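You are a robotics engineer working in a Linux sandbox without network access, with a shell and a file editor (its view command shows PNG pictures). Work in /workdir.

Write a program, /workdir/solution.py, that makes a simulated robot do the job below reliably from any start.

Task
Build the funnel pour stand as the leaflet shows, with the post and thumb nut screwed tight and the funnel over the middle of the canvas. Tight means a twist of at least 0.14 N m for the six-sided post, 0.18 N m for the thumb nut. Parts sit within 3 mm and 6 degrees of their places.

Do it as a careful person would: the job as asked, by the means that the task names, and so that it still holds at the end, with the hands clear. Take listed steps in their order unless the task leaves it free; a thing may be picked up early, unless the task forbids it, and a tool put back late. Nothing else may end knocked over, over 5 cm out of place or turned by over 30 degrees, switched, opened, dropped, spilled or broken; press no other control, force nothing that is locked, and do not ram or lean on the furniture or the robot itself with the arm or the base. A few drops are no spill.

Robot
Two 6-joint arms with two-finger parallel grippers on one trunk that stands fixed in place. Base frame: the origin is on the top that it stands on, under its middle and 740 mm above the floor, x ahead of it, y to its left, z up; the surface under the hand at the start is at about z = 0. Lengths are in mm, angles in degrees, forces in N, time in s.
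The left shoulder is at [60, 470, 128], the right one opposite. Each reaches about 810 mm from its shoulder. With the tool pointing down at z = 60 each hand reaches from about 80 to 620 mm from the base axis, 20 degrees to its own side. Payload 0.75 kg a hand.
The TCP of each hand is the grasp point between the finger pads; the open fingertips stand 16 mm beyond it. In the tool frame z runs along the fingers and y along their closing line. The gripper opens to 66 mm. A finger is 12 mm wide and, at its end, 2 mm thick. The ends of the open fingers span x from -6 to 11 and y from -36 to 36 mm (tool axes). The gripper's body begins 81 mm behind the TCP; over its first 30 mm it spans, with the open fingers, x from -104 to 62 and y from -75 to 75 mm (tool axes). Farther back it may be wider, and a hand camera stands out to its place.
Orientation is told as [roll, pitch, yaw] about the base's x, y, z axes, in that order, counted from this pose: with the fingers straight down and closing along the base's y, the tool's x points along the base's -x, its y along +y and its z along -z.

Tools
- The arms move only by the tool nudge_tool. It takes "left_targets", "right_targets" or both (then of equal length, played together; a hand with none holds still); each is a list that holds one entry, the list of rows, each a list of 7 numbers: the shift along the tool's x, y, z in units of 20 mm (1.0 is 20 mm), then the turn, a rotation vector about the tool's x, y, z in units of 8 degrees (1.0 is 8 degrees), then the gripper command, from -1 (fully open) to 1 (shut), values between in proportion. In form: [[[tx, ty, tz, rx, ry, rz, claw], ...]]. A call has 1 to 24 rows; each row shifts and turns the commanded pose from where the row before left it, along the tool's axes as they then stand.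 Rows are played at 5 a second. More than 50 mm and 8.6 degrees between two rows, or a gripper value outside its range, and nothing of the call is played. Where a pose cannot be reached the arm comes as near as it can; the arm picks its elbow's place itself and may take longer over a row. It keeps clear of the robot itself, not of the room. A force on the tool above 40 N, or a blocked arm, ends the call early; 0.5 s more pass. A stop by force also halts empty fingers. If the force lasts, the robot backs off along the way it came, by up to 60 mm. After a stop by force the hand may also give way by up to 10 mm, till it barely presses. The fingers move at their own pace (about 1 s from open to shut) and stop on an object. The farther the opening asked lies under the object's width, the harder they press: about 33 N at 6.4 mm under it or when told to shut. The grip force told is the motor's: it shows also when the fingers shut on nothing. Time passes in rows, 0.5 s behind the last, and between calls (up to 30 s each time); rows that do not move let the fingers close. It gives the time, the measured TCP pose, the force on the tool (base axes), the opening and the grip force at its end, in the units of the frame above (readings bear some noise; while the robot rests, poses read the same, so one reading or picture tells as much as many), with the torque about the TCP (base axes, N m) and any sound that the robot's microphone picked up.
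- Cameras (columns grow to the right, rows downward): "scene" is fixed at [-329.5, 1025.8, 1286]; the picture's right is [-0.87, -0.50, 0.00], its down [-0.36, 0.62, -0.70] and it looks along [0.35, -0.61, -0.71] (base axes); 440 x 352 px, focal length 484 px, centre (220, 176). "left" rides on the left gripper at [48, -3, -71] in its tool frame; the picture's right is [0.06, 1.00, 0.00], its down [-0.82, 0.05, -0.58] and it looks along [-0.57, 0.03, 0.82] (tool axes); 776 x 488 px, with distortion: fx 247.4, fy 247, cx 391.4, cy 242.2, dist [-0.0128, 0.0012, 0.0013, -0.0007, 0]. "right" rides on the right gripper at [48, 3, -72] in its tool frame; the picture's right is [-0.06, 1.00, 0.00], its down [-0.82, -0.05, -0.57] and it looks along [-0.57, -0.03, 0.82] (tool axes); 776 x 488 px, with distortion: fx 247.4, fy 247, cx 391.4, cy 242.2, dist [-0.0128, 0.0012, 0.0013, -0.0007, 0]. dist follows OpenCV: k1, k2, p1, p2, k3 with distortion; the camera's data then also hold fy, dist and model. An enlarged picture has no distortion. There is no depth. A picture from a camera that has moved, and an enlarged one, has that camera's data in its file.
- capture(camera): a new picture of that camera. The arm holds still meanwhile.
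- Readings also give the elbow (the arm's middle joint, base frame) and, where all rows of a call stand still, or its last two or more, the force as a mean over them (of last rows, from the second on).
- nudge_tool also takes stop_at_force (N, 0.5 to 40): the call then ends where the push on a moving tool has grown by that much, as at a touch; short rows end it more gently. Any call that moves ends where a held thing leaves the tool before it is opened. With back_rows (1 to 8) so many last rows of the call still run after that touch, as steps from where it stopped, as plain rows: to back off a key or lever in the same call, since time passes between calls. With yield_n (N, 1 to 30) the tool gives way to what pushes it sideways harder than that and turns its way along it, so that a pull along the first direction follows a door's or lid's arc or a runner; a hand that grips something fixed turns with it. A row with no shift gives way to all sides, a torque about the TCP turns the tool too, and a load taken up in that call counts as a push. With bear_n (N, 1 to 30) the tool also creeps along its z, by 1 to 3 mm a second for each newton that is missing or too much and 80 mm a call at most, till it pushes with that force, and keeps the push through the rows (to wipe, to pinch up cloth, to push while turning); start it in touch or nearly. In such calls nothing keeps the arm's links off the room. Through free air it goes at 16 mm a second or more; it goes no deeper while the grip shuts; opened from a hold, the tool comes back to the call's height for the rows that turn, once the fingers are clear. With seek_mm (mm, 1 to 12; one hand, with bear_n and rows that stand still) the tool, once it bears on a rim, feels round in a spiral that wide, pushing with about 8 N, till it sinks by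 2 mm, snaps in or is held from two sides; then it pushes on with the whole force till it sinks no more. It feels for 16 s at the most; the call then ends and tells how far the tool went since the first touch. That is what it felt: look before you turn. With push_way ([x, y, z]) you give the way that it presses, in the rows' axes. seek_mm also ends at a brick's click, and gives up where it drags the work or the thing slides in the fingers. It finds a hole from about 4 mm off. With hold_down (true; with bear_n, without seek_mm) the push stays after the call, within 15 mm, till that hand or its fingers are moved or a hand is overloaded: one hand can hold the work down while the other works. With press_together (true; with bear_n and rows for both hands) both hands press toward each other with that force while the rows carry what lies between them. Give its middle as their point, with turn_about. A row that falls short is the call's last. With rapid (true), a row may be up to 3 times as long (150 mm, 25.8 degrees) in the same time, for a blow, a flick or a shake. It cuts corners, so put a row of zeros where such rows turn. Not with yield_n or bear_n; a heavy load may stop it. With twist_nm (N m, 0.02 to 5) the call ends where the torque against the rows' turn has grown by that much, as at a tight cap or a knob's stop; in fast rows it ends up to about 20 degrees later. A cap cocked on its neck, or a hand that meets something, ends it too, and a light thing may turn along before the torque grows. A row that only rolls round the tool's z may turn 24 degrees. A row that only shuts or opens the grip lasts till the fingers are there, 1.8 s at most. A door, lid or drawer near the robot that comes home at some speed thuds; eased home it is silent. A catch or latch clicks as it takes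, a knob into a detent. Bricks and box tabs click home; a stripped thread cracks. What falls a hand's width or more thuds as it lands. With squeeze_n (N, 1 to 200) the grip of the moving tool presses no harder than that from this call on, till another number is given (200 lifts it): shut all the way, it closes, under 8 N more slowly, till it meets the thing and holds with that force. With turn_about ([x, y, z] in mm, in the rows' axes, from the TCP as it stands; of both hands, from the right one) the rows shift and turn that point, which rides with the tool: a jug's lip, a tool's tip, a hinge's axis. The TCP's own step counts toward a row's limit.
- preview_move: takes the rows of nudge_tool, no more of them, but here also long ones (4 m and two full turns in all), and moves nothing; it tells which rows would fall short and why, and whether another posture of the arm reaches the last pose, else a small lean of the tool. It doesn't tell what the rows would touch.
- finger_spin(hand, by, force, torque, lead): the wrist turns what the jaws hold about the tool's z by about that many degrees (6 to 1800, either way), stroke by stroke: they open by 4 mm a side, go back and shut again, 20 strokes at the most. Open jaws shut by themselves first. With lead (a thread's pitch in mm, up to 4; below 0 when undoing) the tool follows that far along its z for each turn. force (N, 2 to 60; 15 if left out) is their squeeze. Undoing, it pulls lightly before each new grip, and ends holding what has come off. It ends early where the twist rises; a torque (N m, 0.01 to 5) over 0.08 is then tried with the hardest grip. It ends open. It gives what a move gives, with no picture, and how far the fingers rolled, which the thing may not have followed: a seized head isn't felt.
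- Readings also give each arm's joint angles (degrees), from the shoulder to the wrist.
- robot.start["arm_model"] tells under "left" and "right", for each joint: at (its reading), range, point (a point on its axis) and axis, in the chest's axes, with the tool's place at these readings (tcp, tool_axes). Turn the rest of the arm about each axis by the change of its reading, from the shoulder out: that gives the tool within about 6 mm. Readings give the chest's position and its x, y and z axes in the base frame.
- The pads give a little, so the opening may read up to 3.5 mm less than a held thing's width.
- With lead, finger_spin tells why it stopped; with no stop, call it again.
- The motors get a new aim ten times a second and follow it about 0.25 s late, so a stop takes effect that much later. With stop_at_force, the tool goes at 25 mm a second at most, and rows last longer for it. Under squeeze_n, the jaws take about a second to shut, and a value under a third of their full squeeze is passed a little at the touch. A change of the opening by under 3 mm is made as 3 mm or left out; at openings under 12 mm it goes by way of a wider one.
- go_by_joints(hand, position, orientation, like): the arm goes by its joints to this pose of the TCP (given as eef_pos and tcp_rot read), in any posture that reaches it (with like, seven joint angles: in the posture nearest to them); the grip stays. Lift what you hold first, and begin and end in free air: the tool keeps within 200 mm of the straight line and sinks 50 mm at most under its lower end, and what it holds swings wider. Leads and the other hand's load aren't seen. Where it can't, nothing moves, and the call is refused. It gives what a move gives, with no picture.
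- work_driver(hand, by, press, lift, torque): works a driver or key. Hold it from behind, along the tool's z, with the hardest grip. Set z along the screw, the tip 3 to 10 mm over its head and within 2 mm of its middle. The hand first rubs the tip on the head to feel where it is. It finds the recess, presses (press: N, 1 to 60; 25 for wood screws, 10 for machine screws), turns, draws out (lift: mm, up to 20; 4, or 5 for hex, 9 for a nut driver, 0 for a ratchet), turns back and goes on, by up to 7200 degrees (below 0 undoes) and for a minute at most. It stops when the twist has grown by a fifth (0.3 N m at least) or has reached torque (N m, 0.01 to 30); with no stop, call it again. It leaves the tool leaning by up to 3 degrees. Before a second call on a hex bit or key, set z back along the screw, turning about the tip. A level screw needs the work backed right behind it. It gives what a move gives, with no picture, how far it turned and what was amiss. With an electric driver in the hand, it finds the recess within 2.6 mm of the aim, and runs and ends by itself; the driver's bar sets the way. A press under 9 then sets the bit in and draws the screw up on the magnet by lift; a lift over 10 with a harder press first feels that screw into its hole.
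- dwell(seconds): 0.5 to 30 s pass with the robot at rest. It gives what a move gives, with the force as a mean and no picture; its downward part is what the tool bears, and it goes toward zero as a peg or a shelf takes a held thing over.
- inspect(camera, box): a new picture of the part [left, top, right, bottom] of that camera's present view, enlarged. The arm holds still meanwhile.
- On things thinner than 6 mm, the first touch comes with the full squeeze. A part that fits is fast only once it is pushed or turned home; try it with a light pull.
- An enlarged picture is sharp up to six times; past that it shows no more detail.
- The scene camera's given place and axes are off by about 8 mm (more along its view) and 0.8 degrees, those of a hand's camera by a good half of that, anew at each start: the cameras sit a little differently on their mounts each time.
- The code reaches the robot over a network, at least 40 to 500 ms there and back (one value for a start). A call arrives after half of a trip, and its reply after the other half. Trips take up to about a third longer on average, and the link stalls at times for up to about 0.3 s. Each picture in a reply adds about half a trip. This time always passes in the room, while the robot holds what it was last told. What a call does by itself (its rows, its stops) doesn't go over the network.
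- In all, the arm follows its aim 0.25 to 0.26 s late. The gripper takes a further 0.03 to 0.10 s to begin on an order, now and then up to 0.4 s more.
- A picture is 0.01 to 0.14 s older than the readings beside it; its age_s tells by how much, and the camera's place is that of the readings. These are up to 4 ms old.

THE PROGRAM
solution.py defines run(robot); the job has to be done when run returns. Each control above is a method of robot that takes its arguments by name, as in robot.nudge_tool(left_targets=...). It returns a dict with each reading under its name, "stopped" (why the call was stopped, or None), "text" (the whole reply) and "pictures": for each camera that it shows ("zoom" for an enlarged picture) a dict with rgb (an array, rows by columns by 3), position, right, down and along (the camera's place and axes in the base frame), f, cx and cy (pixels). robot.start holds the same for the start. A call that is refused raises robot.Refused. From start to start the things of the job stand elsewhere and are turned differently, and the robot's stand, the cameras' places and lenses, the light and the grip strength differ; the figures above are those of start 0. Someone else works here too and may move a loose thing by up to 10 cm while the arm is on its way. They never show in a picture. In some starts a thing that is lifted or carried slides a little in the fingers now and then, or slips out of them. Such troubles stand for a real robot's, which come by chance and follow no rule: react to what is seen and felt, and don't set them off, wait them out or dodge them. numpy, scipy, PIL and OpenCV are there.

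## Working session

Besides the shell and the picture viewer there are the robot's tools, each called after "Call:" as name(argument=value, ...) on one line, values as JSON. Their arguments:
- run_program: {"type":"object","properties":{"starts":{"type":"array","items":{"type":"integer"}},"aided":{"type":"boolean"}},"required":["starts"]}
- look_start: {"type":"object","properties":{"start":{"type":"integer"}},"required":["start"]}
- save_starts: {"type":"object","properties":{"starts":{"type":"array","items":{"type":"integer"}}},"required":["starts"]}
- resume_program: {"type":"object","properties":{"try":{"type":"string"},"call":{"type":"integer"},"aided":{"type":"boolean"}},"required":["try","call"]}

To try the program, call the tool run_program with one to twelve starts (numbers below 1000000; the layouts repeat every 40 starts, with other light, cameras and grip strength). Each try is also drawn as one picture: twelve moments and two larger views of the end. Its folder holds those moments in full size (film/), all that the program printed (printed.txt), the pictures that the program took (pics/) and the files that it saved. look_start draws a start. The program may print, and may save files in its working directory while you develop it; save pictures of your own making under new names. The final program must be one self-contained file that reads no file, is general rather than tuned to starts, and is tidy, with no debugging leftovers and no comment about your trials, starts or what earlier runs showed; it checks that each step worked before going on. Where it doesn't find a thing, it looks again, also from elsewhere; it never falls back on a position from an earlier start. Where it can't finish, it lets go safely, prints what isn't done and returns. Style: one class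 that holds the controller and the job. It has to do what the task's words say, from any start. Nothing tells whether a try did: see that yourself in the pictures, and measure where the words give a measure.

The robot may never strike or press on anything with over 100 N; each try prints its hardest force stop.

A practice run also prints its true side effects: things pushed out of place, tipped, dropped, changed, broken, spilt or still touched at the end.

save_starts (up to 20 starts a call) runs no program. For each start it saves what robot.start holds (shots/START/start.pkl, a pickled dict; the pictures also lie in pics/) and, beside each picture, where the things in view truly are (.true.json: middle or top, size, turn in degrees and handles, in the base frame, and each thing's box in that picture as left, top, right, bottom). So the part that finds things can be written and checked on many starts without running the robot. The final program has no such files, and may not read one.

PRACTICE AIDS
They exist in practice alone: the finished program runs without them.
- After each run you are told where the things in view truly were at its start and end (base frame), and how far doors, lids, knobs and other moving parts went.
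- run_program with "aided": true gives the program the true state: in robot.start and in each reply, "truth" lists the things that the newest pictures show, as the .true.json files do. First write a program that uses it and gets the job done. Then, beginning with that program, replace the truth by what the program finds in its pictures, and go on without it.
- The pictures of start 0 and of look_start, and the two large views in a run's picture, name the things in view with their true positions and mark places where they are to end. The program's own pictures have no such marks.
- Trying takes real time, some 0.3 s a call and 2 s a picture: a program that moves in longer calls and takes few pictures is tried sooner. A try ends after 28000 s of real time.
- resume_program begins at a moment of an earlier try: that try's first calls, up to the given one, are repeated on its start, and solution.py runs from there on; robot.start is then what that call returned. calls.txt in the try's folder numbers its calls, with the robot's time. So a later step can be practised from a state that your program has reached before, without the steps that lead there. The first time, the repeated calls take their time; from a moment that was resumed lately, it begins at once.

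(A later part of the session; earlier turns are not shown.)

Call:
run_program(starts=[36,0,18,39,1,24], aided=true)

```text
start 36: the program ran to its end; ended at 1486 s after 879 calls; force stops 0; side effects: none; picture: runs/032_start36/film.png
truly, at the start (base frame, mm): drip pan middle [289.0, 12.0, 11.0], turned 92.0 degrees; canvas riser middle [388.0, 366.0, 21.0], turned -179.0 degrees; canvas riser middle [412.0, 245.0, 21.0], turned -101.0 degrees; canvas riser middle [282.0, 193.0, 21.0], turned 136.0 degrees; canvas riser middle [367.0, 178.0, 21.0], turned -111.0 degrees; small canvas middle [282.0, 285.0, 49.0], turned -93.0 degrees; spacer sleeve middle [261.0, -217.0, 31.0], turned 58.0 degrees; ring arm middle [285.0, -324.0, 16.0], turned -89.0 degrees; pouring funnel middle [432.0, -164.0, 22.0], turned 147.0 degrees; funnel divider middle [331.0, -209.0, 28.0], turned -37.0 degrees; six-sided post middle [406.0, -356.0, 82.0], turned 91.0 degrees; thumb nut middle [213.0, -212.0, 14.0], turned -97.0 degrees; funnel board middle [315.0, -278.0, 31.0], turned -89.0 degrees; riser board middle [322.0, 283.0, 21.0], turned -93.0 degrees; funnel stand leaflet middle [592.0, 7.0, 133.0], turned -92.0 degrees; red painting t-shirt middle [256.0, -529.0, 35.0], its own corners (two of the hem, then the upper outer ends) [[197.0, -553.0, 1.0], [247.0, -506.0, 1.0], [362.0, -539.0, 1.0], [281.0, -568.0, 1.0]], the middle of its top edge [272.0, -550.0, 77.0], 17% lying open
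truly, at the end (base frame, mm): drip pan middle [264.0, 7.0, 11.0], turned 99.0 degrees; canvas riser middle [245.0, 64.0, 23.0], turned -117.0 degrees; canvas riser middle [263.0, -54.0, 23.0], turned 15.0 degrees; canvas riser middle [334.0, -43.0, 23.0], turned 15.0 degrees; small canvas middle [289.0, 11.0, 46.0], turned 99.0 degrees; spacer sleeve middle [185.0, -5.0, 101.0], turned -177.0 degrees; ring arm middle [244.0, 5.0, 136.0], turned 100.0 degrees; pouring funnel middle [288.0, 12.0, 121.0], turned -79.0 degrees; funnel divider middle [289.0, 13.0, 158.0], turned 8.0 degrees; six-sided post middle [185.0, -5.0, 84.0], turned -21.0 degrees; thumb nut middle [185.0, -5.0, 154.0], turned -140.0 degrees; riser board middle [322.0, 283.0, 21.0], turned -93.0 degrees; red painting t-shirt middle [256.0, -529.0, 35.0], its own corners (two of the hem, then the upper outer ends) [[197.0, -553.0, 1.0], [247.0, -506.0, 1.0], [362.0, -539.0, 1.0], [281.0, -568.0, 1.0]], the middle of its top edge [272.0, -550.0, 77.0], 17% lying open; funnel board middle [313.0, -279.0, 31.0], turned -89.0 degrees; yellow towel middle [285.0, 536.0, 22.0], its own corners [[229.0, 581.0, 1.0], [191.0, 496.0, 28.0], [217.0, 469.0, 1.0], [424.0, 474.0, 3.0]], 28% lying open
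The stand is built.

start 0: the program ran to its end; ended at 1598 s after 862 calls; force stops 0; side effects: none; picture: runs/032_start0/film.png
truly, at the start (base frame, mm): drip pan middle [212.0, 6.0, 11.0], turned -179.0 degrees; canvas riser middle [376.0, 340.0, 21.0], turned 59.0 degrees; canvas riser middle [341.0, 199.0, 21.0], turned -122.0 degrees; canvas riser middle [411.0, 261.0, 21.0], turned -42.0 degrees; canvas riser middle [231.0, 174.0, 21.0], turned -126.0 degrees; small canvas middle [274.0, 267.0, 49.0], turned -90.0 degrees; spacer sleeve middle [428.0, -219.0, 31.0], turned 15.0 degrees; ring arm middle [284.0, -293.0, 16.0], turned 175.0 degrees; pouring funnel middle [411.0, -123.0, 23.0], turned -41.0 degrees; funnel divider middle [273.0, -154.0, 28.0], turned -146.0 degrees; six-sided post middle [405.0, -335.0, 82.0], turned 90.0 degrees; thumb nut middle [193.0, -189.0, 14.0], turned -64.0 degrees; funnel board middle [315.0, -255.0, 31.0], turned -90.0 degrees; riser board middle [314.0, 267.0, 21.0], turned -90.0 degrees; funnel stand leaflet middle [575.0, -2.0, 133.0], turned -91.0 degrees; red painting t-shirt middle [256.0, -529.0, 35.0], its own corners (two of the hem, then the upper outer ends) [[197.0, -553.0, 1.0], [247.0, -506.0, 1.0], [362.0, -539.0, 1.0], [281.0, -568.0, 1.0]], the middle of its top edge [272.0, -550.0, 77.0], 17% lying open
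truly, at the end (base frame, mm): drip pan middle [213.0, 3.0, 11.0], turned -179.0 degrees; canvas riser middle [153.0, -9.0, 23.0], turned 120.0 degrees; canvas riser middle [152.0, 63.0, 23.0], turned -25.0 degrees; canvas riser middle [273.0, -7.0, 23.0], turned -51.0 degrees; canvas riser middle [272.0, 64.0, 23.0], turned 89.0 degrees; small canvas middle [212.0, 29.0, 46.0], turned 0.0 degrees; spacer sleeve middle [214.0, -77.0, 101.0], turned -82.0 degrees; ring arm middle [213.0, -17.0, 136.0], turned -180.0 degrees; pouring funnel middle [214.0, 27.0, 121.0], turned -68.0 degrees; funnel divider middle [214.0, 27.0, 159.0], turned 0.0 degrees; six-sided post middle [214.0, -77.0, 84.0], turned 17.0 degrees; thumb nut middle [214.0, -77.0, 154.0], turned -9.0 degrees; riser board middle [315.0, 265.0, 21.0], turned -89.0 degrees; red painting t-shirt middle [256.0, -529.0, 35.0], its own corners (two of the hem, then the upper outer ends) [[197.0, -553.0, 1.0], [247.0, -506.0, 1.0], [362.0, -539.0, 1.0], [281.0, -568.0, 1.0]], the middle of its top edge [272.0, -550.0, 77.0], 17% lying open; funnel board middle [313.0, -255.0, 31.0], turned -91.0 degrees; yellow towel middle [285.0, 536.0, 22.0], its own corners [[229.0, 581.0, 1.0], [191.0, 496.0, 28.0], [217.0, 469.0, 1.0], [424.0, 474.0, 3.0]], 28% lying open
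The stand is built.

start 18: the program ran to its end; ended at 1620 s after 866 calls; force stops 0; side effects: none; picture: runs/032_start18/film.png
truly, at the start (base frame, mm): drip pan middle [230.0, 9.0, 11.0], turned 13.0 degrees; canvas riser middle [405.0, 362.0, 21.0], turned 90.0 degrees; canvas riser middle [206.0, 189.0, 21.0], turned -36.0 degrees; canvas riser middle [379.0, 262.0, 21.0], turned 55.0 degrees; canvas riser middle [396.0, 193.0, 21.0], turned 63.0 degrees; small canvas middle [275.0, 275.0, 49.0], turned -90.0 degrees; spacer sleeve middle [466.0, -283.0, 25.0], turned 35.0 degrees; ring arm middle [275.0, -322.0, 16.0], turned -54.0 degrees; pouring funnel middle [386.0, -110.0, 20.0], turned 33.0 degrees; funnel divider middle [305.0, -195.0, 28.0], turned 110.0 degrees; six-sided post middle [405.0, -335.0, 82.0], turned 90.0 degrees; thumb nut middle [184.0, -217.0, 11.0], turned -115.0 degrees; funnel board middle [315.0, -255.0, 31.0], turned -90.0 degrees; riser board middle [315.0, 275.0, 21.0], turned -90.0 degrees; funnel stand leaflet middle [591.0, 7.0, 133.0], turned -88.0 degrees; red painting t-shirt middle [256.0, -529.0, 35.0], its own corners (two of the hem, then the upper outer ends) [[197.0, -553.0, 1.0], [247.0, -506.0, 1.0], [362.0, -539.0, 1.0], [281.0, -568.0, 1.0]], the middle of its top edge [272.0, -550.0, 77.0], 17% lying open
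truly, at the end (base frame, mm): drip pan middle [202.0, -24.0, 11.0], turned 17.0 degrees; canvas riser middle [141.0, -32.0, 23.0], turned 89.0 degrees; canvas riser middle [278.0, -65.0, 23.0], turned -141.0 degrees; canvas riser middle [163.0, -101.0, 23.0], turned -11.0 degrees; canvas riser middle [257.0, 4.0, 23.0], turned 145.0 degrees; small canvas middle [211.0, -48.0, 46.0], turned 17.0 degrees; spacer sleeve middle [178.0, 52.0, 101.0], turned 93.0 degrees; ring arm middle [197.0, -5.0, 136.0], turned 18.0 degrees; pouring funnel middle [210.0, -48.0, 121.0], turned -163.0 degrees; funnel divider middle [210.0, -47.0, 158.0], turned -163.0 degrees; six-sided post middle [178.0, 52.0, 84.0], turned 167.0 degrees; thumb nut middle [178.0, 52.0, 154.0], turned -5.0 degrees; riser board middle [316.0, 272.0, 21.0], turned -89.0 degrees; red painting t-shirt middle [256.0, -529.0, 35.0], its own corners (two of the hem, then the upper outer ends) [[197.0, -553.0, 1.0], [247.0, -506.0, 1.0], [362.0, -539.0, 1.0], [281.0, -568.0, 1.0]], the middle of its top edge [272.0, -550.0, 77.0], 17% lying open; funnel board middle [314.0, -256.0, 31.0], turned -91.0 degrees; yellow towel middle [285.0, 536.0, 22.0], its own corners [[229.0, 581.0, 1.0], [191.0, 496.0, 28.0], [217.0, 469.0, 1.0], [424.0, 474.0, 3.0]], 28% lying open
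The stand is built.

start 39: the program ran to its end; ended at 2284 s after 1204 calls; force stops 2, the hardest at 40 N; side effects: none; picture: runs/032_start39/film.png
truly, at the start (base frame, mm): drip pan middle [305.0, 10.0, 11.0], turned -90.0 degrees; canvas riser middle [352.0, 229.0, 21.0], turned -71.0 degrees; canvas riser middle [393.0, 322.0, 21.0], turned 126.0 degrees; canvas riser middle [358.0, 174.0, 21.0], turned 178.0 degrees; small canvas middle [275.0, 275.0, 49.0], turned -90.0 degrees; spacer sleeve middle [416.0, -262.0, 31.0], turned 179.0 degrees; ring arm middle [285.0, -300.0, 16.0], turned -90.0 degrees; pouring funnel middle [439.0, -111.0, 20.0], turned 169.0 degrees; funnel divider middle [288.0, -225.0, 28.0], turned -119.0 degrees; six-sided post middle [405.0, -335.0, 82.0], turned 90.0 degrees; thumb nut middle [183.0, -232.0, 11.0], turned -86.0 degrees; funnel board middle [315.0, -255.0, 31.0], turned -90.0 degrees; funnel stand leaflet middle [585.0, 10.0, 133.0], turned -90.0 degrees; riser board middle [315.0, 275.0, 21.0], turned -90.0 degrees; red painting t-shirt middle [256.0, -529.0, 35.0], its own corners (two of the hem, then the upper outer ends) [[196.0, -553.0, 1.0], [247.0, -506.0, 1.0], [362.0, -540.0, 1.0], [280.0, -568.0, 1.0]], the middle of its top edge [272.0, -550.0, 77.0], 17% lying open
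truly, at the end (base frame, mm): drip pan middle [189.0, -14.0, 11.0], turned -97.0 degrees; canvas riser middle [208.0, 44.0, 23.0], turned -46.0 degrees; canvas riser middle [137.0, 53.0, 23.0], turned -69.0 degrees; small canvas middle [167.0, -11.0, 46.0], turned 83.0 degrees; spacer sleeve middle [269.0, -23.0, 101.0], turned -19.0 degrees; ring arm middle [209.0, -16.0, 136.0], turned -97.0 degrees; pouring funnel middle [164.0, -9.0, 121.0], turned -179.0 degrees; funnel divider middle [164.0, -9.0, 158.0], turned -7.0 degrees; six-sided post middle [268.0, -23.0, 84.0], turned 37.0 degrees; thumb nut middle [268.0, -23.0, 153.0], turned -156.0 degrees; riser board middle [315.0, 275.0, 21.0], turned -90.0 degrees; yellow towel middle [285.0, 536.0, 22.0], its own corners [[229.0, 580.0, 1.0], [191.0, 496.0, 28.0], [217.0, 469.0, 1.0], [425.0, 474.0, 3.0]], 28% lying open; funnel board middle [314.0, -255.0, 31.0], turned -90.0 degrees; funnel stand leaflet middle [585.0, 10.0, 133.0], turned -90.0 degrees
Setback: the left arm was stopped: stopped in row 6 (left hand): the force on the tool passed its limit at 40 N (the readings are from after the stop); the commanded pose is now the measured one
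Setback: the left arm was stopped: stopped in row 6 (left hand): the force on the tool passed its limit at 40 N (the readings are from after the stop); the commanded pose is now the measured one
Setback: there is no room for the hand
Setback: there is no room for the hand
Setback: there is no room for the hand
Setback: the canvas can't be grasped
Setback: the funnel isn't to be found
halted in step 15

start 1: the program ran to its end; ended at 1997 s after 1043 calls; force stops 0; side effects: none; picture: runs/032_start1/film.png
truly, at the start (base frame, mm): drip pan middle [355.0, 10.0, 11.0], turned -90.0 degrees; canvas riser middle [461.0, 334.0, 21.0], turned -79.0 degrees; canvas riser middle [411.0, 187.0, 21.0], turned 75.0 degrees; canvas riser middle [259.0, 136.0, 12.0], turned -10.0 degrees; canvas riser middle [320.0, 158.0, 19.0], turned 10.0 degrees; small canvas middle [325.0, 275.0, 49.0], turned -90.0 degrees; spacer sleeve middle [458.0, -123.0, 17.0], turned -40.0 degrees; ring arm middle [335.0, -300.0, 16.0], turned -90.0 degrees; pouring funnel middle [484.0, -233.0, 43.0], turned -1.0 degrees; funnel divider middle [379.0, -182.0, 28.0], turned 137.0 degrees; six-sided post middle [455.0, -335.0, 82.0], turned 90.0 degrees; thumb nut middle [242.0, -204.0, 14.0], turned 103.0 degrees; funnel board middle [365.0, -255.0, 31.0], turned -90.0 degrees; riser board middle [365.0, 275.0, 21.0], turned -90.0 degrees; funnel stand leaflet middle [648.0, 54.0, 133.0], turned -90.0 degrees; red painting t-shirt middle [306.0, -529.0, 35.0], its own corners (two of the hem, then the upper outer ends) [[246.0, -553.0, 1.0], [297.0, -506.0, 1.0], [412.0, -540.0, 1.0], [330.0, -568.0, 1.0]], the middle of its top edge [322.0, -550.0, 77.0], 17%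 lying open
truly, at the end (base frame, mm): drip pan middle [200.0, -16.0, 11.0], turned -94.0 degrees; canvas riser middle [216.0, 43.0, 23.0], turned 4.0 degrees; canvas riser middle [136.0, -71.0, 23.0], turned 34.0 degrees; canvas riser middle [207.0, -75.0, 23.0], turned -12.0 degrees; canvas riser middle [143.0, 48.0, 23.0], turned -156.0 degrees; small canvas middle [176.0, -13.0, 46.0], turned 87.0 degrees; spacer sleeve middle [280.0, -20.0, 101.0], turned -58.0 degrees; ring arm middle [220.0, -17.0, 136.0], turned -94.0 degrees; pouring funnel middle [176.0, -14.0, 121.0], turned -83.0 degrees; funnel divider middle [176.0, -14.0, 158.0], turned -94.0 degrees; six-sided post middle [280.0, -21.0, 84.0], turned 41.0 degrees; thumb nut middle [280.0, -21.0, 154.0], turned -169.0 degrees; riser board middle [365.0, 275.0, 21.0], turned -90.0 degrees; red painting t-shirt middle [306.0, -529.0, 35.0], its own corners (two of the hem, then the upper outer ends) [[246.0, -553.0, 1.0], [297.0, -506.0, 1.0], [412.0, -540.0, 1.0], [330.0, -568.0, 1.0]], the middle of its top edge [322.0, -550.0, 77.0], 17% lying open; funnel board middle [363.0, -256.0, 31.0], turned -91.0 degrees; yellow towel middle [335.0, 536.0, 22.0], its own corners [[279.0, 580.0, 1.0], [241.0, 496.0, 28.0], [267.0, 469.0, 1.0], [475.0, 474.0, 3.0]], 28% lying open
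Setback: the fingers missed the nut
The stand is built.

start 24: the program ran to its end; ended at 2396 s after 1093 calls; force stops 2, the hardest at 40 N; side effects: none; picture: runs/032_start24/film.png
truly, at the start (base frame, mm): drip pan middle [241.0, 55.0, 11.0], turned -106.0 degrees; canvas riser middle [446.0, 461.0, 12.0], turned -164.0 degrees; canvas riser middle [405.0, 295.0, 21.0], turned -20.0 degrees; canvas riser middle [460.0, 252.0, 21.0], turned 57.0 degrees; canvas riser middle [357.0, 232.0, 21.0], turned -46.0 degrees; small canvas middle [325.0, 325.0, 49.0], turned -90.0 degrees; spacer sleeve middle [515.0, -107.0, 14.0], turned -64.0 degrees; ring arm middle [335.0, -250.0, 16.0], turned -90.0 degrees; pouring funnel middle [498.0, -203.0, 37.0], turned -48.0 degrees; funnel divider middle [355.0, -145.0, 28.0], turned 110.0 degrees; six-sided post middle [455.0, -285.0, 82.0], turned 90.0 degrees; thumb nut middle [275.0, -130.0, 14.0], turned 90.0 degrees; funnel board middle [365.0, -205.0, 31.0], turned -90.0 degrees; riser board middle [365.0, 325.0, 21.0], turned -90.0 degrees; funnel stand leaflet middle [635.0, 60.0, 133.0], turned -90.0 degrees; red painting t-shirt middle [306.0, -479.0, 35.0], its own corners (two of the hem, then the upper outer ends) [[246.0, -503.0, 1.0], [297.0, -456.0, 1.0], [412.0, -490.0, 1.0], [330.0, -518.0, 1.0]], the middle of its top edge [322.0, -500.0, 77.0], 17% lying open
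truly, at the end (base frame, mm): drip pan middle [187.0, 26.0, 11.0], turned -88.0 degrees; canvas riser middle [201.0, -33.0, 23.0], turned 115.0 degrees; canvas riser middle [125.0, 83.0, 23.0], turned 68.0 degrees; canvas riser middle [196.0, 86.0, 23.0], turned 151.0 degrees; canvas riser middle [128.0, -36.0, 23.0], turned 128.0 degrees; small canvas middle [164.0, 26.0, 46.0], turned 91.0 degrees; spacer sleeve middle [267.0, 29.0, 101.0], turned 23.0 degrees; ring arm middle [207.0, 26.0, 136.0], turned -88.0 degrees; pouring funnel middle [164.0, 25.0, 121.0], turned 69.0 degrees; funnel divider middle [164.0, 24.0, 159.0], turned -178.0 degrees; six-sided post middle [267.0, 29.0, 84.0], turned -148.0 degrees; thumb nut middle [267.0, 29.0, 154.0], turned -85.0 degrees; red painting t-shirt middle [306.0, -479.0, 35.0], its own corners (two of the hem, then the upper outer ends) [[246.0, -503.0, 1.0], [297.0, -456.0, 1.0], [412.0, -490.0, 1.0], [330.0, -518.0, 1.0]], the middle of its top edge [322.0, -500.0, 77.0], 17% lying open; riser board middle [365.0, 325.0, 21.0], turned -90.0 degrees; funnel board middle [363.0, -206.0, 31.0], turned -90.0 degrees; yellow towel middle [335.0, 586.0, 22.0], its own corners [[279.0, 630.0, 1.0], [241.0, 546.0, 28.0], [267.0, 519.0, 1.0], [475.0, 524.0, 3.0]], 28% lying open
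Setback: the riser is held askew
Setback: the right arm was stopped: stopped in row 3 (right hand): the force on the tool passed its limit at 40 N (the readings are from after the stop); the commanded pose is now the measured one
Setback: the left arm was stopped: stopped in row 2 (left hand): the force on the tool passed its limit at 40 N (the readings are from after the stop); the commanded pose is now the measured one
The stand is built.
```

```bash
cd /workdir/runs; cat > ../dev/lg <<'E'
#!/bin/bash
# lg RUN lo hi : filtered log
awk -v lo=${2:-0} -v hi=${3:-99999} '{n=substr($1,2)+0; if(n>=lo&&n<=hi)print}' /workdir/runs/$1/out.txt | cut -c1-${W:-150} | grep -v "${F:-on_seat False\|confirm\|track_pan True\|find riser\|take_hold}"
E
chmod +x ../dev/lg; ../dev/lg 032_start39 57 520
```

```text
#57     find canvas [285.9 270.8  41.2] t0 h89 0.79/0.84 
#57     find funnel [ 433.  -149.5    5.2] t66 h73 0.72/0.87 (3s)
#57     find ring arm [ 349.2 -307.     6. ] t0 h179 0.69/0.81 
#57     find divider [ 293.2 -230.9    6.3] t0 h-29 0.68/0.70 
#57     find nut [ 191.9 -237.4    4.3] t30 h171 0.72/0.78 
#57     find sleeve [ 421.3 -269.6    6.2] t0 h-1 0.71/0.68 
#57   = pan [313.    4.5   0. ] t0 h-91 | board [ 319.7 -261.3    0. ] t0 h-1 | board [326.1 270.1   0. ] t0 h-1 | leaflet [592.7   0.6   0. ] t0 h-1 
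#57   STEP 2
#57   place_pan
#57     plan_pan_place [198.  -19.5   0. ] t0 h-96 
#57     shove 200.0 3.0
#73       STOP stopped in row 1 (left hand): the held thing left the tool; the commanded pose is now the 
#77       STOP stopped in row 5 (left hand): the arm was blocked; the commanded pose is now the measured 
#81       STOP stopped in row 5 (left hand): the arm was blocked; the commanded pose is now the measured 
#85       STOP stopped in row 6 (left hand): the force on the tool passed its limit at 40 N (the readings
#85       SETBACK the left arm was stopped: stopped in row 6 (left hand): the force on the tool passed its limit at 40 N (the readings are from after 
#85   recover
#88     STOP stopped in row 6 (left hand): the force on the tool passed its limit at 40 N (the readings
#88     SETBACK the left arm was stopped: stopped in row 6 (left hand): the force on the tool passed its limit at 40 N (the readings are from after th
#88   recover
#96     track_pan False [313.    4.5   0. ] t0 h-91 0.34/0.38 
#96   STEP 2
#96   place_pan
#96     plan_pan_place [198.3 -16.7  -1. ] t0 h-96 
#96     shove 200.0 3.0
#112    = left from [369.   46.4  24.3] lean 0>-136 by [-61.6 -64.2   0.1] got [-58.5 -61.5   0. ] 
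#117    plan_pan_place [195.6 -15.9  -0.4] t0 h-97 
#117  STEP 3
#117  install riser
#127    plan_move left 0.0 pick [403.9 316.2  30. ] lean 0>101 place [213.8  42.3  31.7] lean 0>112  
#137    insert left riser
#142      measure_grip in tool [ 0.4 -0.3 24.3] axis [ -4.5  -0.5 -99.9] h149 0.78 
#152      feel_down True foot [-0.   0.   7.8] 
#153      lower True miss [ 0.4 -0.  -0.6] F[-0.3 -0.3  9.2] gap 22.4 
#165    on_seat True [-0.2  1.3  0.1] 
#165  STEP 4
#165  install riser
#173    plan_move left 0.0 pick [366.8 168.5  29.7] lean 0>-11 place [197.7 -76.9  31.9] lean 0>-31  
#184    insert left riser
#189      measure_grip in tool [-0.  -0.3 24.2] axis [  -3.1   -0.5 -100. ] h-31 0.75 
#202      feel_down True foot [0.  0.4 5.3] 
#203      lower True miss [-0.2 -0.7 -0.3] F[ 0.8 -1.8  6.7] gap 23.2 
#215    on_seat True [ 0.3 -1.2 -0.3] 
#215  STEP 5
#215  install riser
#225    plan_move left 0.0 pick [219.8 172.4  30.1] lean 0>39 place [141.7  52.1  34.4] lean 0>170  
#234    insert left riser
#239      measure_grip in tool [-0.1 -0.4 24.5] axis [ -4.3   0.8 -99.9] h-18 0.76 
#251      feel_down True foot [-0.1 -0.1  6.2] 
#252      lower True miss [ 0.  -0.2 -0.9] F[-1.3  0.7  9.7] gap 22.8 
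#264    on_seat True [ 0.3 -0.2  0.9] 
#264  STEP 6
#264  install riser
#272    plan_move left 0.1 pick [363.  224.   29.1] lean 8>177 place [126.7 -67.6  31.6] lean 8>-80  
#282    insert left riser
#288      measure_grip in tool [ 2.6 -0.3 23.2] axis [-15.3  -0.3 -98.8] h-1 0.79 
#301      feel_down True foot [0.  0.2 7. ] 
#302      lower True miss [ 0.1 -0.7  0. ] F[ 1.3 -2.6 12.1] gap 22.6 
#314    on_seat True [ 1.1 -0.8  1.1] 
#314  STEP 7
#314  install_canvas
#324    find canvas [285.5 270.1  40. ] t0 h89 0.71/0.89 
#324    move_canvas canvas
#324      plan_canvas 6.4 pick [288.8 206.3  48. ] lean 90>69 tilt 30 place [173.7  52.3  46.8] lean 90>-117 tilt 25 (4s)
#342      measure_grip in tool [29.6 -8.1 55.3] axis [  0.2 100.   -0.6] h1 0.83 
#361    find canvas [172.5 -10.3  39.9] t0 h-97 0.61/0.31 
#361    shove 0.0
#371    = left from [182.   77.6  59.5] lean 0>48 by [-1.1 -8.9 -0. ] got [-0.5 -7.5 -0. ] 
#380    find canvas [172.3 -12.1  40. ] t0 h-97 0.60/0.31 
#380  STEP 8
#380  install post
#388    find post [ 408.6 -341.6    6.3] t0 h-1 0.75/0.14 
#388    plan_move right 0.0 pick [ 408.6 -341.9   81.3] lean 0>94 place [275.1 -25.4  88.3] lean 0>-22  
#398    insert right post
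#405      measure_grip in tool [ 1.   0.5 77.2] axis [  -0.6    0.2 -100. ] h60 0.83 
#414      feel_down True foot [ 0.6 -0.7  3.2] 
#415      lower True miss [ 0.3 -0.6  1.4] F[ 3.   4.9 13. ] gap 20.4 
#428    find post [274.8 -24.7  13.2] t0 h41 0.68/0.22 
#428    on_seat True [0.  0.1 4.4] 
#428  tighten post
#470    STOP stopped in row 5 (right hand): the torque grew by the amount asked; the commanded pose is 
#470    roll q5 -64 T[-10.  -8.  11.] F[0.3 0.  0.6] gap 20.6 
#472    STOP stopped in row 3 (right hand): the torque grew by the amount asked; the commanded pose is 
#472    roll q5 -63 T[-19.  -4.   8.] F[1.  3.  1.2] gap 20.6 
#484  find post [274.7 -26.2  10.2] t0 h-53 0.76/0.15 (3s)
#484  STEP 9
#484  install sleeve
#492    find sleeve [ 420.1 -268.4    7.1] t0 h160 0.68/0.54 
#492    plan_move right 0.0 pick [ 420.2 -268.5   43.1] lean 0>-96 place [274.9 -26.4 114.2] lean 1>-12  
#502    insert right sleeve
#507      measure_grip in tool [ 0.9  0.7 35.3] axis [  -0.1   -0.3 -100. ] h136 0.87 
#507      track_base [274.4 -26.    7.8] t0 h-52 0.67 
#520      feel_down True foot [ 0.5  0.7 76. ] 
```

View /workdir/runs/032_start39/film.png

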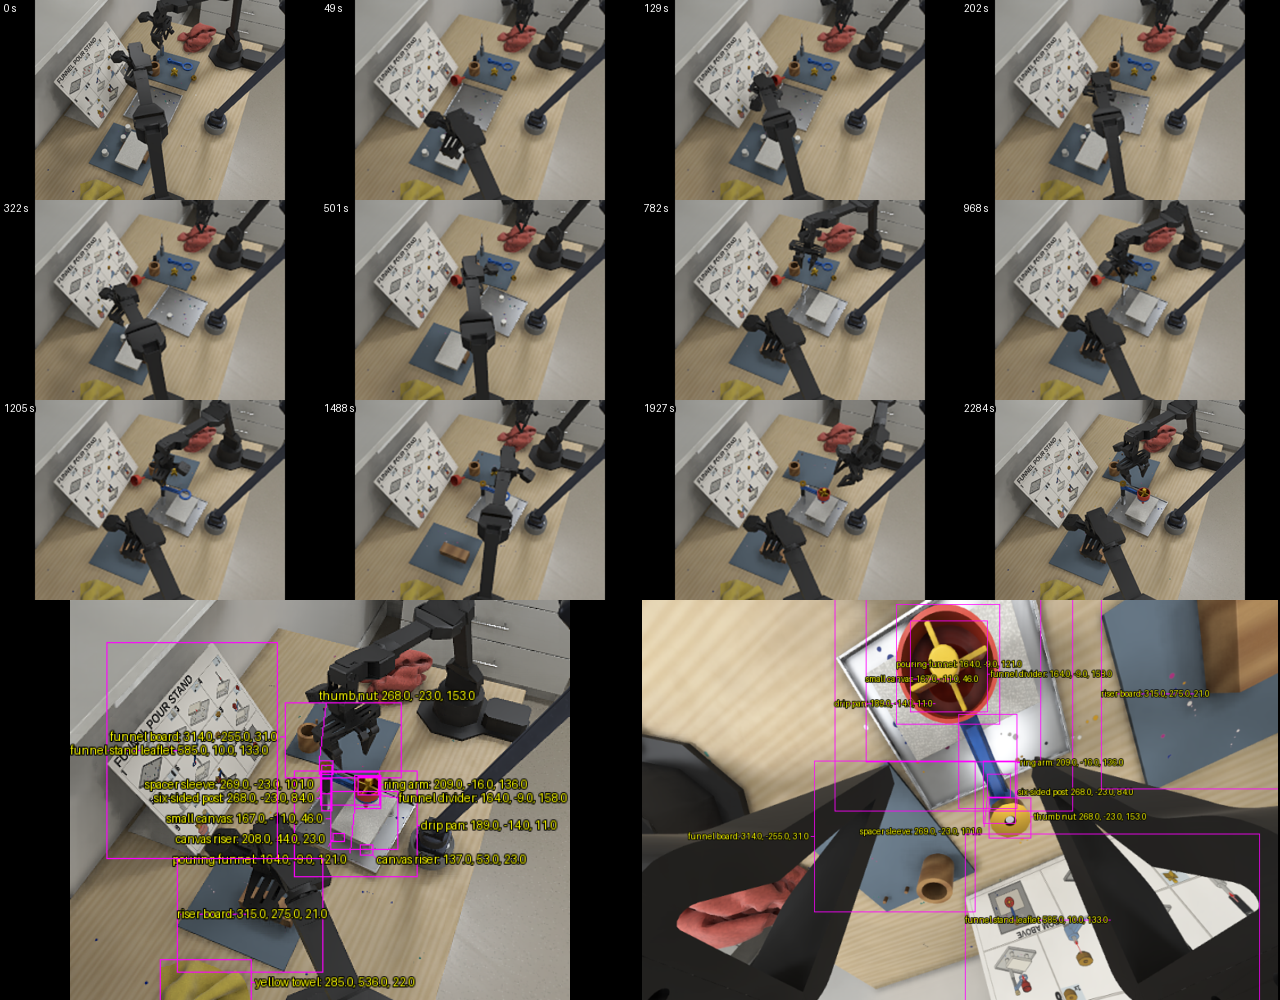

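```bash
cd /workdir/runs; ../dev/lg 032_start39 520 1300 | cut -c1-140
```

```text
#520      feel_down True foot [ 0.5  0.7 76. ] 
#527      lower True miss [-0.3 -0.4  1.5] F[ 1.2  5.  12.5] gap 19.0 
#539    find sleeve [274.6 -26.1  77.2] t0 h107 0.80/0.79 
#539    on_seat True [ 0.5 -0.1 -0.2] 
#539  STEP 10
#539  install ring arm
#547    find ring arm [ 349.1 -307.     4.6] t1 h179 0.55/0.79 
#547    plan_move right 0.0 pick [ 349.2 -306.8   25.9] lean 0>71 place [274.6 -25.5 148.4] lean 0>-40  
#556    insert right ring arm
#561      measure_grip in tool [ 1.5  0.6 19.4] axis [   0.1   -0.5 -100. ] h24 0.89 
#561      track_base [274.7 -26.4   8.4] t0 h-51 0.72 
#574      feel_down False foot [-0.2  0.4 29.7] 
#575      feel_down True foot [0.4 0.9 0.9] 
#576      lower True miss [-0.6  1.2  0.6] F[ -4.5 -12.3  15.8] gap 21.2 
#588    find ring arm [275.4 -26.2 127.5] t4 h-179 0.63/0.83 
#588    on_seat True [0.7 1.4 1.3] 
#588  STEP 11
#588  install nut
#596    find nut [ 191.  -235.7    5.5] t30 h173 0.81/0.81 
#596    plan_move right 0.4 pick [ 182.4 -235.5   22.4] lean 23>-1 place [275.2 -24.7 173.2] lean 7>6  
#605    insert right nut
#611      measure_grip in tool [ 0.4  0.5 17.5] axis [ 12.1   0.6 -99.3] h1 0.82 
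#611      track_base [274.6 -26.9   8.4] t0 h-52 0.53 
#622      feel_down False foot [-0.1 -0.1  1.8] 
#622      lower True miss [-0.1 -0.3  1.8] F[ 5.  11.4  3. ] gap 28.8 
#634    find nut [274.9 -27.4 154.6] t1 h-0 0.81/0.86 
#634    on_seat True [-0.5  0.2  8.1] 
#634  tighten nut
#709    STOP stopped in row 19 (right hand): the torque grew by the amount asked; the commanded pose is
#709    roll q5 52 T[-10.  -7. -25.] F[-0.9 -0.4 -0.6] gap 26.8 
#711    STOP stopped in row 3 (right hand): the torque grew by the amount asked; the commanded pose is 
#711    roll q5 54 T[-21.  -5. -18.] F[1.1 2.2 1. ] gap 26.8 
#723  find nut [275.8 -27.6 147.3] t0 h-172 0.64/0.75 
#723  STEP 12
#731  find ring arm [274.9 -29.3 129. ] t0 h-180 0.55/0.64 
#731  ring_offset 8.85 (3s)
#731  shove 15.0
#745  = left from [169.8 -31.3 145.3] lean 1>-68 by [ 0.9 16.2  0. ] got [ 0.6 15.6  0. ] 
#745  tighten nut
#754    STOP stopped in row 5 (right hand): the torque grew by the amount asked; the commanded pose is 
#754    roll q5 -119 T[-30.   6. -28.] F[-2.9 -3.8 -0.4] gap 27.0 
#756    STOP stopped in row 3 (right hand): the torque grew by the amount asked; the commanded pose is 
#756    roll q5 -115 T[-44.  17. -22.] F[0.1 1.  1.1] gap 26.4 
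#768  find ring arm [276.  -29.2 126.7] t1 h173 0.73/0.78 
#768  ring_offset 1.60 
#768  shove 15.0
#784  = left from [171.6 -18.  143.9] lean 0>-179 by [0.4 2.9 0. ] got [ 0.6  2.2 -0. ] 
#784  tighten nut
#792    STOP stopped in row 3 (right hand): the torque grew by the amount asked; the commanded pose is 
#792    roll q5 -112 T[-30.  24.  -9.] F[ 1.  -0.2  0.4] gap 27.2 
#794    STOP stopped in row 4 (right hand): the held thing left the tool; the commanded pose is now the
#794    roll q5 -95 T[-19.  -1.   0.] F[1.2 1.2 0.8] gap 0.0 
#806  find ring arm [275.8 -28.9 126.5] t0 h174 0.78/0.84 
#806  ring_offset 1.56 
#806  shove 15.0
#818  = left from [171.3 -17.7 143.1] lean 1>44 by [0.3 2.8 0. ] got [ 0.4  1.2 -0. ] 
#818  tighten nut
#829    STOP stopped in row 3 (right hand): the torque grew by the amount asked; the commanded pose is 
#829    roll q5 -121 T[ -1.  -5. -21.] F[-1.9 -2.4  0.1] gap 27.0 
#831    STOP stopped in row 3 (right hand): the torque grew by the amount asked; the commanded pose is 
#831    roll q5 -119 T[  4. -11. -27.] F[-1.  -0.6  0.2] gap 27.0 
#843  find ring arm [275.9 -29.3 126.4] t1 h172 0.70/0.75 
#843  ring_offset 0.71 
#843  shove 15.0
#858  = left from [171.7 -16.4 143.8] lean 0>-174 by [0.2 1.3 0. ] got [0.1 0.9 0. ] 
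#858  tighten nut
#868    STOP stopped in row 3 (right hand): the torque grew by the amount asked; the commanded pose is 
#868    roll q5 -115 T[-38.  16. -19.] F[ 0.4 -0.3  0.3] gap 26.8 
#870    STOP stopped in row 3 (right hand): the torque grew by the amount asked; the commanded pose is 
#870    roll q5 -112 T[-61.  14. -26.] F[-1.5 -1.3  0.2] gap 26.0 
#882  find ring arm [275.8 -29.1 126.4] t0 h172 0.79/0.83 
#882  ring_offset -0.09 
#882  STEP 13
#882  install funnel
#890    find funnel [ 432.2 -149.6    5.1] t65 h77 0.78/0.87 
#890    plan_move right 5.4 pick [451.3 -94.8  36.2] lean 29>-56 place [167.9 -18.  150.3] lean 53>37  
#899    insert right funnel
#904      measure_grip in tool [48.6  0.3 42. ] axis [-79.4   0.5 -60.7] h137 0.92 
#904      track_base [275.  -27.7 128.2] t0 h172 0.65 
#914      feel_down True foot [ 0.3  0.1 19.9] 
#916      lower True miss [-0.7  1.7  1.8] F[-2.3 -1.2  7.9] gap 54.8 
#927    find funnel [172.8 -12.8  84.9] t1 h64 0.50/0.87 
#927    on_seat True [-4.   2.1 -0.9] 
#927  STEP 14
#927  install divider
#935    find divider [ 291.9 -229.8    7.2] t0 h-30 0.66/0.82 
#935    plan_move right 0.0 pick [ 291.8 -229.7   51.2] lean 0>-48 place [172.2 -12.6 181.9] lean 0>-5  
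#944    insert right divider
#949      measure_grip in tool [-0.3  0.7 43.9] axis [  -0.4    0.1 -100. ] h165 0.84 
#949      track_base [171.5 -12.7  85.5] t0 h161 0.59 
#960      feel_down True foot [ 0.8  0.1 16.6] 
#962      lower True miss [-0.5  0.8 -1.3] F[ 2.2  9.7 12.8] gap 12.4 
#974    find divider [171.2 -12.3 137.4] t1 h82 0.67/0.78 
#974    on_seat True [-2.3 -0.9 -1.7] 
#974  STEP 15
#983  find funnel [172.3 -14.2  85.5] t1 h165 0.47/0.75 
#983  ring_offset -0.39 (4s)
#983  install divider
#991    find divider [172.1 -11.6 137.6] t1 h82 0.61/0.64 
#991    on_seat True [-1.7 -0.5 -0.1] 
#991  install_canvas 2.5
#999    find canvas [174.1 -13.9  37.9] t1 h-97 0.59/0.24 
#999    shove 0.0
#999      SETBACK there is no room for the hand
#999  recover
#1005   place_pan 30.0
#1005     plan_pan_place [195.3 -17.9  -0.4] t1 h-98 
#1005 STEP 15
#1014 find funnel [168.6 -14.6  84.3] t3 h126 0.53/0.68 (3s)
#1014 ring_offset 0.70 (5s)
#1014 install divider
#1022   find divider [172.5 -14.  137.6] t3 h82 0.59/0.73 
#1022   on_seat True [-2.3  1.7  0.7] 
#1022 install_canvas 2.5
#1030   find canvas [173.9 -13.6  37.3] t1 h-97 0.62/0.24 
#1030   shove 0.0
#1030     SETBACK there is no room for the hand
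#1030 recover
#1036   place_pan 30.0
#1036     plan_pan_place [195.4 -18.3  -0.3] t0 h-98 
#1036 STEP 15
#1045 find funnel [173.5 -14.3  86.5] t2 h29 0.52/0.76 (3s)
#1045 ring_offset -0.80 (5s)
#1045 install divider
#1053   find divider [171.1 -13.3 137.7] t0 h82 0.87/0.93 
#1053   on_seat True [ 0.1 -1.3 -1.1] 
#1053 install_canvas 2.5
#1061   find canvas [174.6 -13.2  39.5] t1 h-98 0.56/0.35 
#1061   shove 0.0
#1061     SETBACK there is no room for the hand
#1061 recover
#1068   place_pan 30.0
#1068     plan_pan_place [195.1 -18.5  -0.7] t0 h-98 
#1068 STEP 15
#1076 find funnel [172.3 -13.5  86.9] t2 h159 0.51/0.80 (3s)
#1076 ring_offset 0.11 (5s)
#1076 install divider
#1084   find divider [171.9 -12.8 137.7] t1 h82 0.61/0.71 
#1084   on_seat True [-1.8 -2.5 -0.4] 
#1084 install_canvas 2.5
#1092   find canvas [168.9 -51.8  37.7] t0 h82 0.55/0.25 
#1092   move_canvas canvas
#1092     plan_canvas NONE (4s)
#1092     SETBACK the canvas can't be grasped
#1092 recover
#1098   place_pan 30.0
#1098     plan_pan_place [195.7 -18.2   0.4] t0 h-98 
#1098 STEP 15
#1106 find funnel [184.   -9.5  88.2] t7 h162 0.28/0.20 
#1106 find funnel [102.3 -41.4  74.6] t169 h176 0.28/0.44 (4s)
#1106 search funnel
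#1116   find funnel [163.5 -15.3  83.9] t16 h-96 0.23/0.28 
#1125   find funnel [171.1 -15.5  86.2] t12 h-99 0.21/0.27 
#1136   find funnel [171.5 -22.   78.1] t2 h-98 0.25/0.18 
#1147   find funnel [176.3 -16.6  81.2] t4 h-98 0.32/0.33 
#1157   find funnel None 
#1167   find funnel [ 288.9 -460.6   70.8] t169 h-180 0.22/0.18 
#1177   find funnel None 
#1187   find funnel [ 291.4 -451.5   75. ] t176 h177 0.24/0.14 
#1197   find funnel None 
#1197   SETBACK the funnel isn't to be found
#1197 recover
#1204   place_pan 30.0
#1204     plan_pan_place [196.7 -17.7  -0.5] t0 h-98 
#1204 HALT
#1204 END t=2283 cpu=193 mem=378
```

```bash
cd /workdir/dev; cat c.py; python3 c.py 032_start39 60 90 left
```

```text
import sys,numpy as np
from R import *
run,lo,hi,h=sys.argv[1],int(sys.argv[2]),int(sys.argv[3]),sys.argv[4]
for n,name,kw,r in read_calls(run):
    if lo<=n<=hi and h+'_eef_pos' in r:
        rows=np.array(kw.get(h+'_targets',[[[0]*7]])[0])
        print(n,name[:5],len(rows),'d',(read_pose(r,h)[:3,:3]@rows[:,:3].sum(0)*20),'pos',np.array(r[h+'_eef_pos']),'yaw',r[h+'_tcp_rot'][2],'F',np.array(r[h+'_contact_force']),'T',100*np.array(r[h+'_wrist_torque']),'gap',r[h+'_finger_gap'],r['stopped'] or '')
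60 nudge 2 d [0. 0. 0.] pos [414.8  50.   63.9] yaw 92.3 F [-6.9  7.8  0.4] T [16. 33. -4.] gap 23.6 
61 nudge 3 d [  0.9  -7.3 -21.5] pos [415.7  43.3  42.4] yaw 92.0 F [-11.5  12.5   0.8] T [ 32.  15. -12.] gap 23.6 
62 nudge 2 d [2.5 2.5 6.4] pos [416.8  42.3  42.6] yaw 91.8 F [-3.   1.3 -3.4] T [-10. -29.   4.] gap 23.6 
63 nudge 2 d [0.  1.5 4.5] pos [418.2  43.5  43. ] yaw 92.3 F [ 6.6 -7.5 -2.7] T [ -4. -25.   3.] gap 23.6 
64 nudge 2 d [-2.6 -0.9 -0. ] pos [417.7  44.6  42.9] yaw 92.1 F [  9.7 -10.4  -3.8] T [-29. -18.   6.] gap 23.6 
65 nudge 5 d [ -1.7  -6.3 -34. ] pos [415.5  39.9  20.7] yaw 91.9 F [-11.1  13.7   2.9] T [20. 18. -5.] gap 23.6 
66 nudge 2 d [ 3.4 -2.8 18.6] pos [417.4  36.9  22.8] yaw 91.9 F [ 5.3 -5.7 -7.1] T [-19. -28.   4.] gap 23.6 
67 nudge 2 d [-0.3  2.5  0.9] pos [416.6  37.9  25.2] yaw 91.8 F [ 7.2 -7.  -5.7] T [-17. -29.   2.] gap 23.6 
68 nudge 2 d [0. 0. 0.] pos [415.5  37.2  26.4] yaw 91.9 F [ 14.  -14.1   0. ] T [ 40.  25. -10.] gap 3.8 
69 nudge 5 d [-22.7  -8.8   5.9] pos [413.5  41.   26.4] yaw 92.9 F [ 20.7 -16.9  -6.6] T [-18.   2.   5.] gap 3.8 
70 nudge 5 d [-20.5  -9.5  -0.6] pos [410.2  45.7  26.5] yaw 93.9 F [ 28.  -17.9  -5.2] T [30.  3. 10.] gap 3.8 
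71 nudge 5 d [-19.8  -9.9  -0.7] pos [401.1  46.   26.8] yaw 93.7 F [ 27.3 -12.1  -9. ] T [20. -9. 19.] gap 3.8 
72 nudge 5 d [-19.7 -10.3  -0.9] pos [387.7  39.5  27.1] yaw 92.5 F [25.5 -8.7 -3.9] T [ 0. -7.  8.] gap 3.8 
73 nudge 5 d [-20.   -9.5  -0.8] pos [359.1  17.7  31.3] yaw 90.7 F [ 4.3 -6.3  1.6] T [ 32. 100.  -6.] gap 0.0 stopped in row 1 (left hand): the held thing left the tool; the commanded pose is now the measured one
74 nudge 5 d [-19.9  -8.7  15.4] pos [357.9  21.6  31.1] yaw 90.9 F [ 21.7 -23.2  -9.3] T [35. 95. 14.] gap 0.0 
75 nudge 5 d [-21.   -6.8  -4.5] pos [355.9  25.2  31.2] yaw 90.6 F [ 24.9 -18.5  -6.8] T [ 8. 95. 24.] gap 0.0 
76 nudge 5 d [-20.8  -7.1 -18.9] pos [355.5  25.8  31.6] yaw 90.4 F [14.2  3.2  0.3] T [-56.  43.  34.] gap 0.0 
77 nudge 5 d [-18.3 -10.7  -4.8] pos [355.4  24.5  31.5] yaw 91.1 F [  9.8 -13.4   3.1] T [35. 80. -5.] gap 0.0 stopped in row 5 (left hand): the arm was blocked; the commanded pose is now the measured one
78 nudge 5 d [-19.1 -11.5   0.2] pos [355.5  25.   31.6] yaw 91.7 F [ 6.6 -2.7 -2.3] T [-32.  58.  25.] gap 0.0 
79 nudge 5 d [-18.6 -10.1  -4.5] pos [355.4  25.5  31.6] yaw 90.8 F [11.   1.5  1.5] T [-27.  63.  34.] gap 0.0 
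80 nudge 5 d [-18.3 -10.7  -4.4] pos [355.4  25.9  31.7] yaw 90.3 F [17.   1.9  5.4] T [-13.  82.  27.] gap 0.0 
81 nudge 5 d [-17.1 -12.6  -2.7] pos [355.2  24.6  31.5] yaw 90.7 F [  9.2 -13.6   3.5] T [32. 67. -1.] gap 0.0 stopped in row 5 (left hand): the arm was blocked; the commanded pose is now the measured one
82 nudge 5 d [-19.  -11.5   0.2] pos [355.2  25.   31.6] yaw 91.2 F [ 5.7 -0.1 -2.6] T [-26.  21.  13.] gap 0.0 
83 nudge 2 d [18.1 10.8  4.5] pos [355.2  24.6  31.5] yaw 91.4 F [ 3.9 -7.  -5.2] T [-19.  32.   8.] gap 0.0 
84 nudge 2 d [0. 0. 0.] pos [365.3  29.7  31.5] yaw 93.9 F [ 5.6 -2.3 -1.3] T [ 1. 50.  9.] gap 23.2 
85 nudge 7 d [ 5.9  8.5 59.8] pos [360.6  38.9  36.2] yaw 93.4 F [ 0.8 -1.9 -3.4] T [  2.  65. -11.] gap 23.6 stopped in row 6 (left hand): the force on the tool passed its limit at 40 N (the readings are from after the stop); the commanded pose is now the measured one
86 nudge 2 d [ 1.  -1.2  4.4] pos [360.6  39.   35.7] yaw 93.6 F [-1.9  1.1 -7.7] T [-19.  26.   1.] gap 23.6 
87 nudge 2 d [0. 0. 0.] pos [365.7  42.9  33.5] yaw 95.3 F [ 4.3 -3.5 -3.5] T [20. 66.  7.] gap 37.0 
88 nudge 7 d [ 5.9  6.9 60.1] pos [362.8  48.4  44.8] yaw 94.8 F [-1.1  1.9  2.3] T [11. 20.  0.] gap 37.6 stopped in row 6 (left hand): the force on the tool passed its limit at 40 N (the readings are from after the stop); the commanded pose is now the measured one
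89 nudge 2 d [ 0.9 -1.2  4.3] pos [362.6  47.3  43.9] yaw 94.6 F [ 3.9 -5.   1.5] T [ 2. 17. -2.] gap 37.6 
90 nudge 2 d [0. 0. 0.] pos [363.   47.8  43.7] yaw 94.5 F [-0.4  0.9  0.5] T [-11.   2.   0.] gap 51.6 
```

```bash
cd /workdir/runs; for s in 36 0 18 1 24; do echo == $s; grep -n "SETBACK\|lower False\|NONE\|REST\|gone\|search\|END\|SOUND\|STOP" 032_start$s/out.txt | grep -v "torque grew" | cut -d: -f2- | cut -c1-140; done; for s in 36 0 18 1 24 39; do echo == $s; grep "ring_offset" 032_start$s/out.txt | awk '{printf "%s ", $3}'; echo; done
```

```text
== 36
#57     search sleeve
#271      STOP stopped in row 3 (left hand): it sank and bears again, or is held from two sides; the comm touch: [-0.4, 0.3, -9.8]
#879  END t=1486 cpu=126 mem=370
== 0
#343      STOP stopped in row 3 (right hand): it sank and bears again, or is held from two sides; the com ouch: [1.3, -3.4, -10.7]
#738      lower False miss [-0.1 -0.1 29.3] F[  2.8 -16.7   3.6] gap 54.5 
#753      lower False miss [ 1.4  0.2 23.9] F[  3.  -16.4   3.1] gap 54.5 
#862  END t=1598 cpu=131 mem=415
== 18
#866  END t=1620 cpu=127 mem=379
== 1
#577    gone ring arm 
#896    STOP stopped in row 5 (right hand): the held thing left the tool; the commanded pose is now the
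#905    SETBACK the fingers missed the nut
#1043 END t=1997 cpu=163 mem=386
== 24
#177    plan_move left 17.9 pick [442.  467.5  19.8] lean 3>108 place [454.7 406.5  26.1] lean 3>101 REST (11s)
#224      SETBACK the riser is held askew
#498    STOP stopped in row 3 (right hand): the force on the tool passed its limit at 40 N (the reading
#498    SETBACK the right arm was stopped: stopped in row 3 (right hand): the force on the tool passed its limit at 40 N (the readings are f
#571    STOP stopped in row 2 (left hand): the force on the tool passed its limit at 40 N (the readings
#571    SETBACK the left arm was stopped: stopped in row 2 (left hand): the force on the tool passed its limit at 40 N (the readings are fro
#657    plan_move right 16.7 pick [ 512.3 -102.7   22.2] lean 9>7 place [ 188.  -195.2   19. ] lean 0>41 REST (20s)
#725      STOP stopped in row 3 (right hand): it sank and bears again, or is held from two sides; the com uch: [-1.5, -2.3, -51.1]
#727      STOP stopped in row 3 (right hand): it sank and bears again, or is held from two sides; the com ouch: [-0.3, 0.1, -13.3]
#776      STOP stopped in row 3 (right hand): it sank and bears again, or is held from two sides; the com uch: [-0.7, -0.8, -17.9]
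#828      STOP stopped in row 3 (right hand): it sank and bears again, or is held from two sides; the com  touch: [0.9, 1.1, -7.1]
#915    STOP stopped in row 3 (left hand): the held thing left the tool; the commanded pose is now the 
#1093 END t=2396 cpu=189 mem=390
== 36
8.52 0.57 0.91 
== 0
4.86 -0.59 -0.77 
== 18
6.76 0.03 0.10 
== 1
7.45 -0.44 -0.30 
== 24
7.28 0.08 0.07 
== 39
8.85 1.60 1.56 0.71 -0.09 -0.39 0.70 -0.80 0.11 
```

```bash
cd /workdir/runs; ../dev/lg 032_start1 868 935 | cut -c1-130; echo; ../dev/lg 032_start24 170 262; ../dev/lg 032_start24 470 600
```

```text
#873  find ring arm [276.9 -23.4 127.4] t0 h-177 0.72/0.71 
#873  ring_offset 7.45 
#873  shove 15.0
#886  = left from [171.9 -28.8 143.6] lean 0>-32 by [ 0.2 13.7  0. ] got [-1.  13.4  0. ] 
#886  tighten nut
#896    STOP stopped in row 5 (right hand): the held thing left the tool; the commanded pose is now the
#896    roll q5 -74 T[ 27. -28.   2.] F[-4.5 -7.9 -4.6] gap 0.0 
#905    SETBACK the fingers missed the nut
#905  recover
#913    place_pan 30.0
#913      plan_pan_place [196.6 -16.   -0.2] t0 h-94 
#913  STEP 12
#921  find ring arm [277.9 -21.2 126.6] t0 h176 0.78/0.73 
#921  ring_offset -0.44 
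#921  STEP 13
#921  install funnel
#929    find funnel [ 479.7 -234.5    6.7] t0 h-117 0.63/0.86 
#929    plan_move right 0.3 pick [ 479.8 -234.8   74.7] lean 0>139 place [173.1 -14.8 152.8] lean 0>76  

#177    plan_move left 17.9 pick [442.  467.5  19.8] lean 3>108 place [454.7 406.5  26.1] lean 3>101 REST (11s)
#189    set_down left
#193      measure_grip in tool [-16.8   0.4   5.9] axis [99.2  0.7 13. ] h168 0.80 
#206    plan_move left 9.0 pick [461.6 410.9  28.5] lean 36>-100 place [191.4 -25.7  31.4] lean 60>-59  
#217    insert left riser
#224      measure_grip in tool [14.4  0.5 22.3] axis [-88.4   0.8 -46.8] h-149 0.67 
#224      SETBACK the riser is held askew
#224  recover
#225    set_down left
#231      measure_grip in tool [14.6  0.4 21.6] axis [-87.9   0.4 -47.6] h-149 0.73 
#240    place_pan 30.0
#240      plan_pan_place [184.6  24.8  -0.2] t0 h-88 
#240  STEP 4
#240  install riser
#251    plan_move right 5.8 pick [ 179.  -174.5   21.1] lean 41>-70 place [192.  -40.6  31. ] lean 52>47  
#261    insert right riser
#477    insert right post
#482      measure_grip in tool [-1.5  0.3 75.4] axis [  -0.2    0.  -100. ] h-120 0.82 
#491      feel_down False foot [0.4 0.9 8.2] 
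#492      feel_down True foot [ 1.6  3.1 -1.5] 
#493      lower True miss [ 0.2 -0.1 -1.8] F[ -2.1 -15.4   4.3] gap 20.3 
#498    STOP stopped in row 3 (right hand): the force on the tool passed its limit at 40 N (the reading
#498    SETBACK the right arm was stopped: stopped in row 3 (right hand): the force on the tool passed its limit at 40 N (the readings are from after 
#498  recover
#507    place_pan 30.0
#507      plan_pan_place [183.4  24.8   0.1] t0 h-89 
#507  STEP 8
#507  install post
#515    find post [266.5  28.2  12.1] t1 h-139 0.57/-0.01 
#515    on_seat True [-1.2  1.8  3.6] 
#515  tighten post
#571    STOP stopped in row 2 (left hand): the force on the tool passed its limit at 40 N (the readings
#571    SETBACK the left arm was stopped: stopped in row 2 (left hand): the force on the tool passed its limit at 40 N (the readings are from after th
#571  recover
#580    place_pan 30.0
#580      plan_pan_place [183.6  24.6   0.2] t0 h-89 
#580  STEP 8
#580  install post
#588    find post [264.6  27.2  13.2] t0 h-142 0.64/-0.02 
#588    on_seat True [-0.5  0.6  4.7] 
#588  tighten post
```

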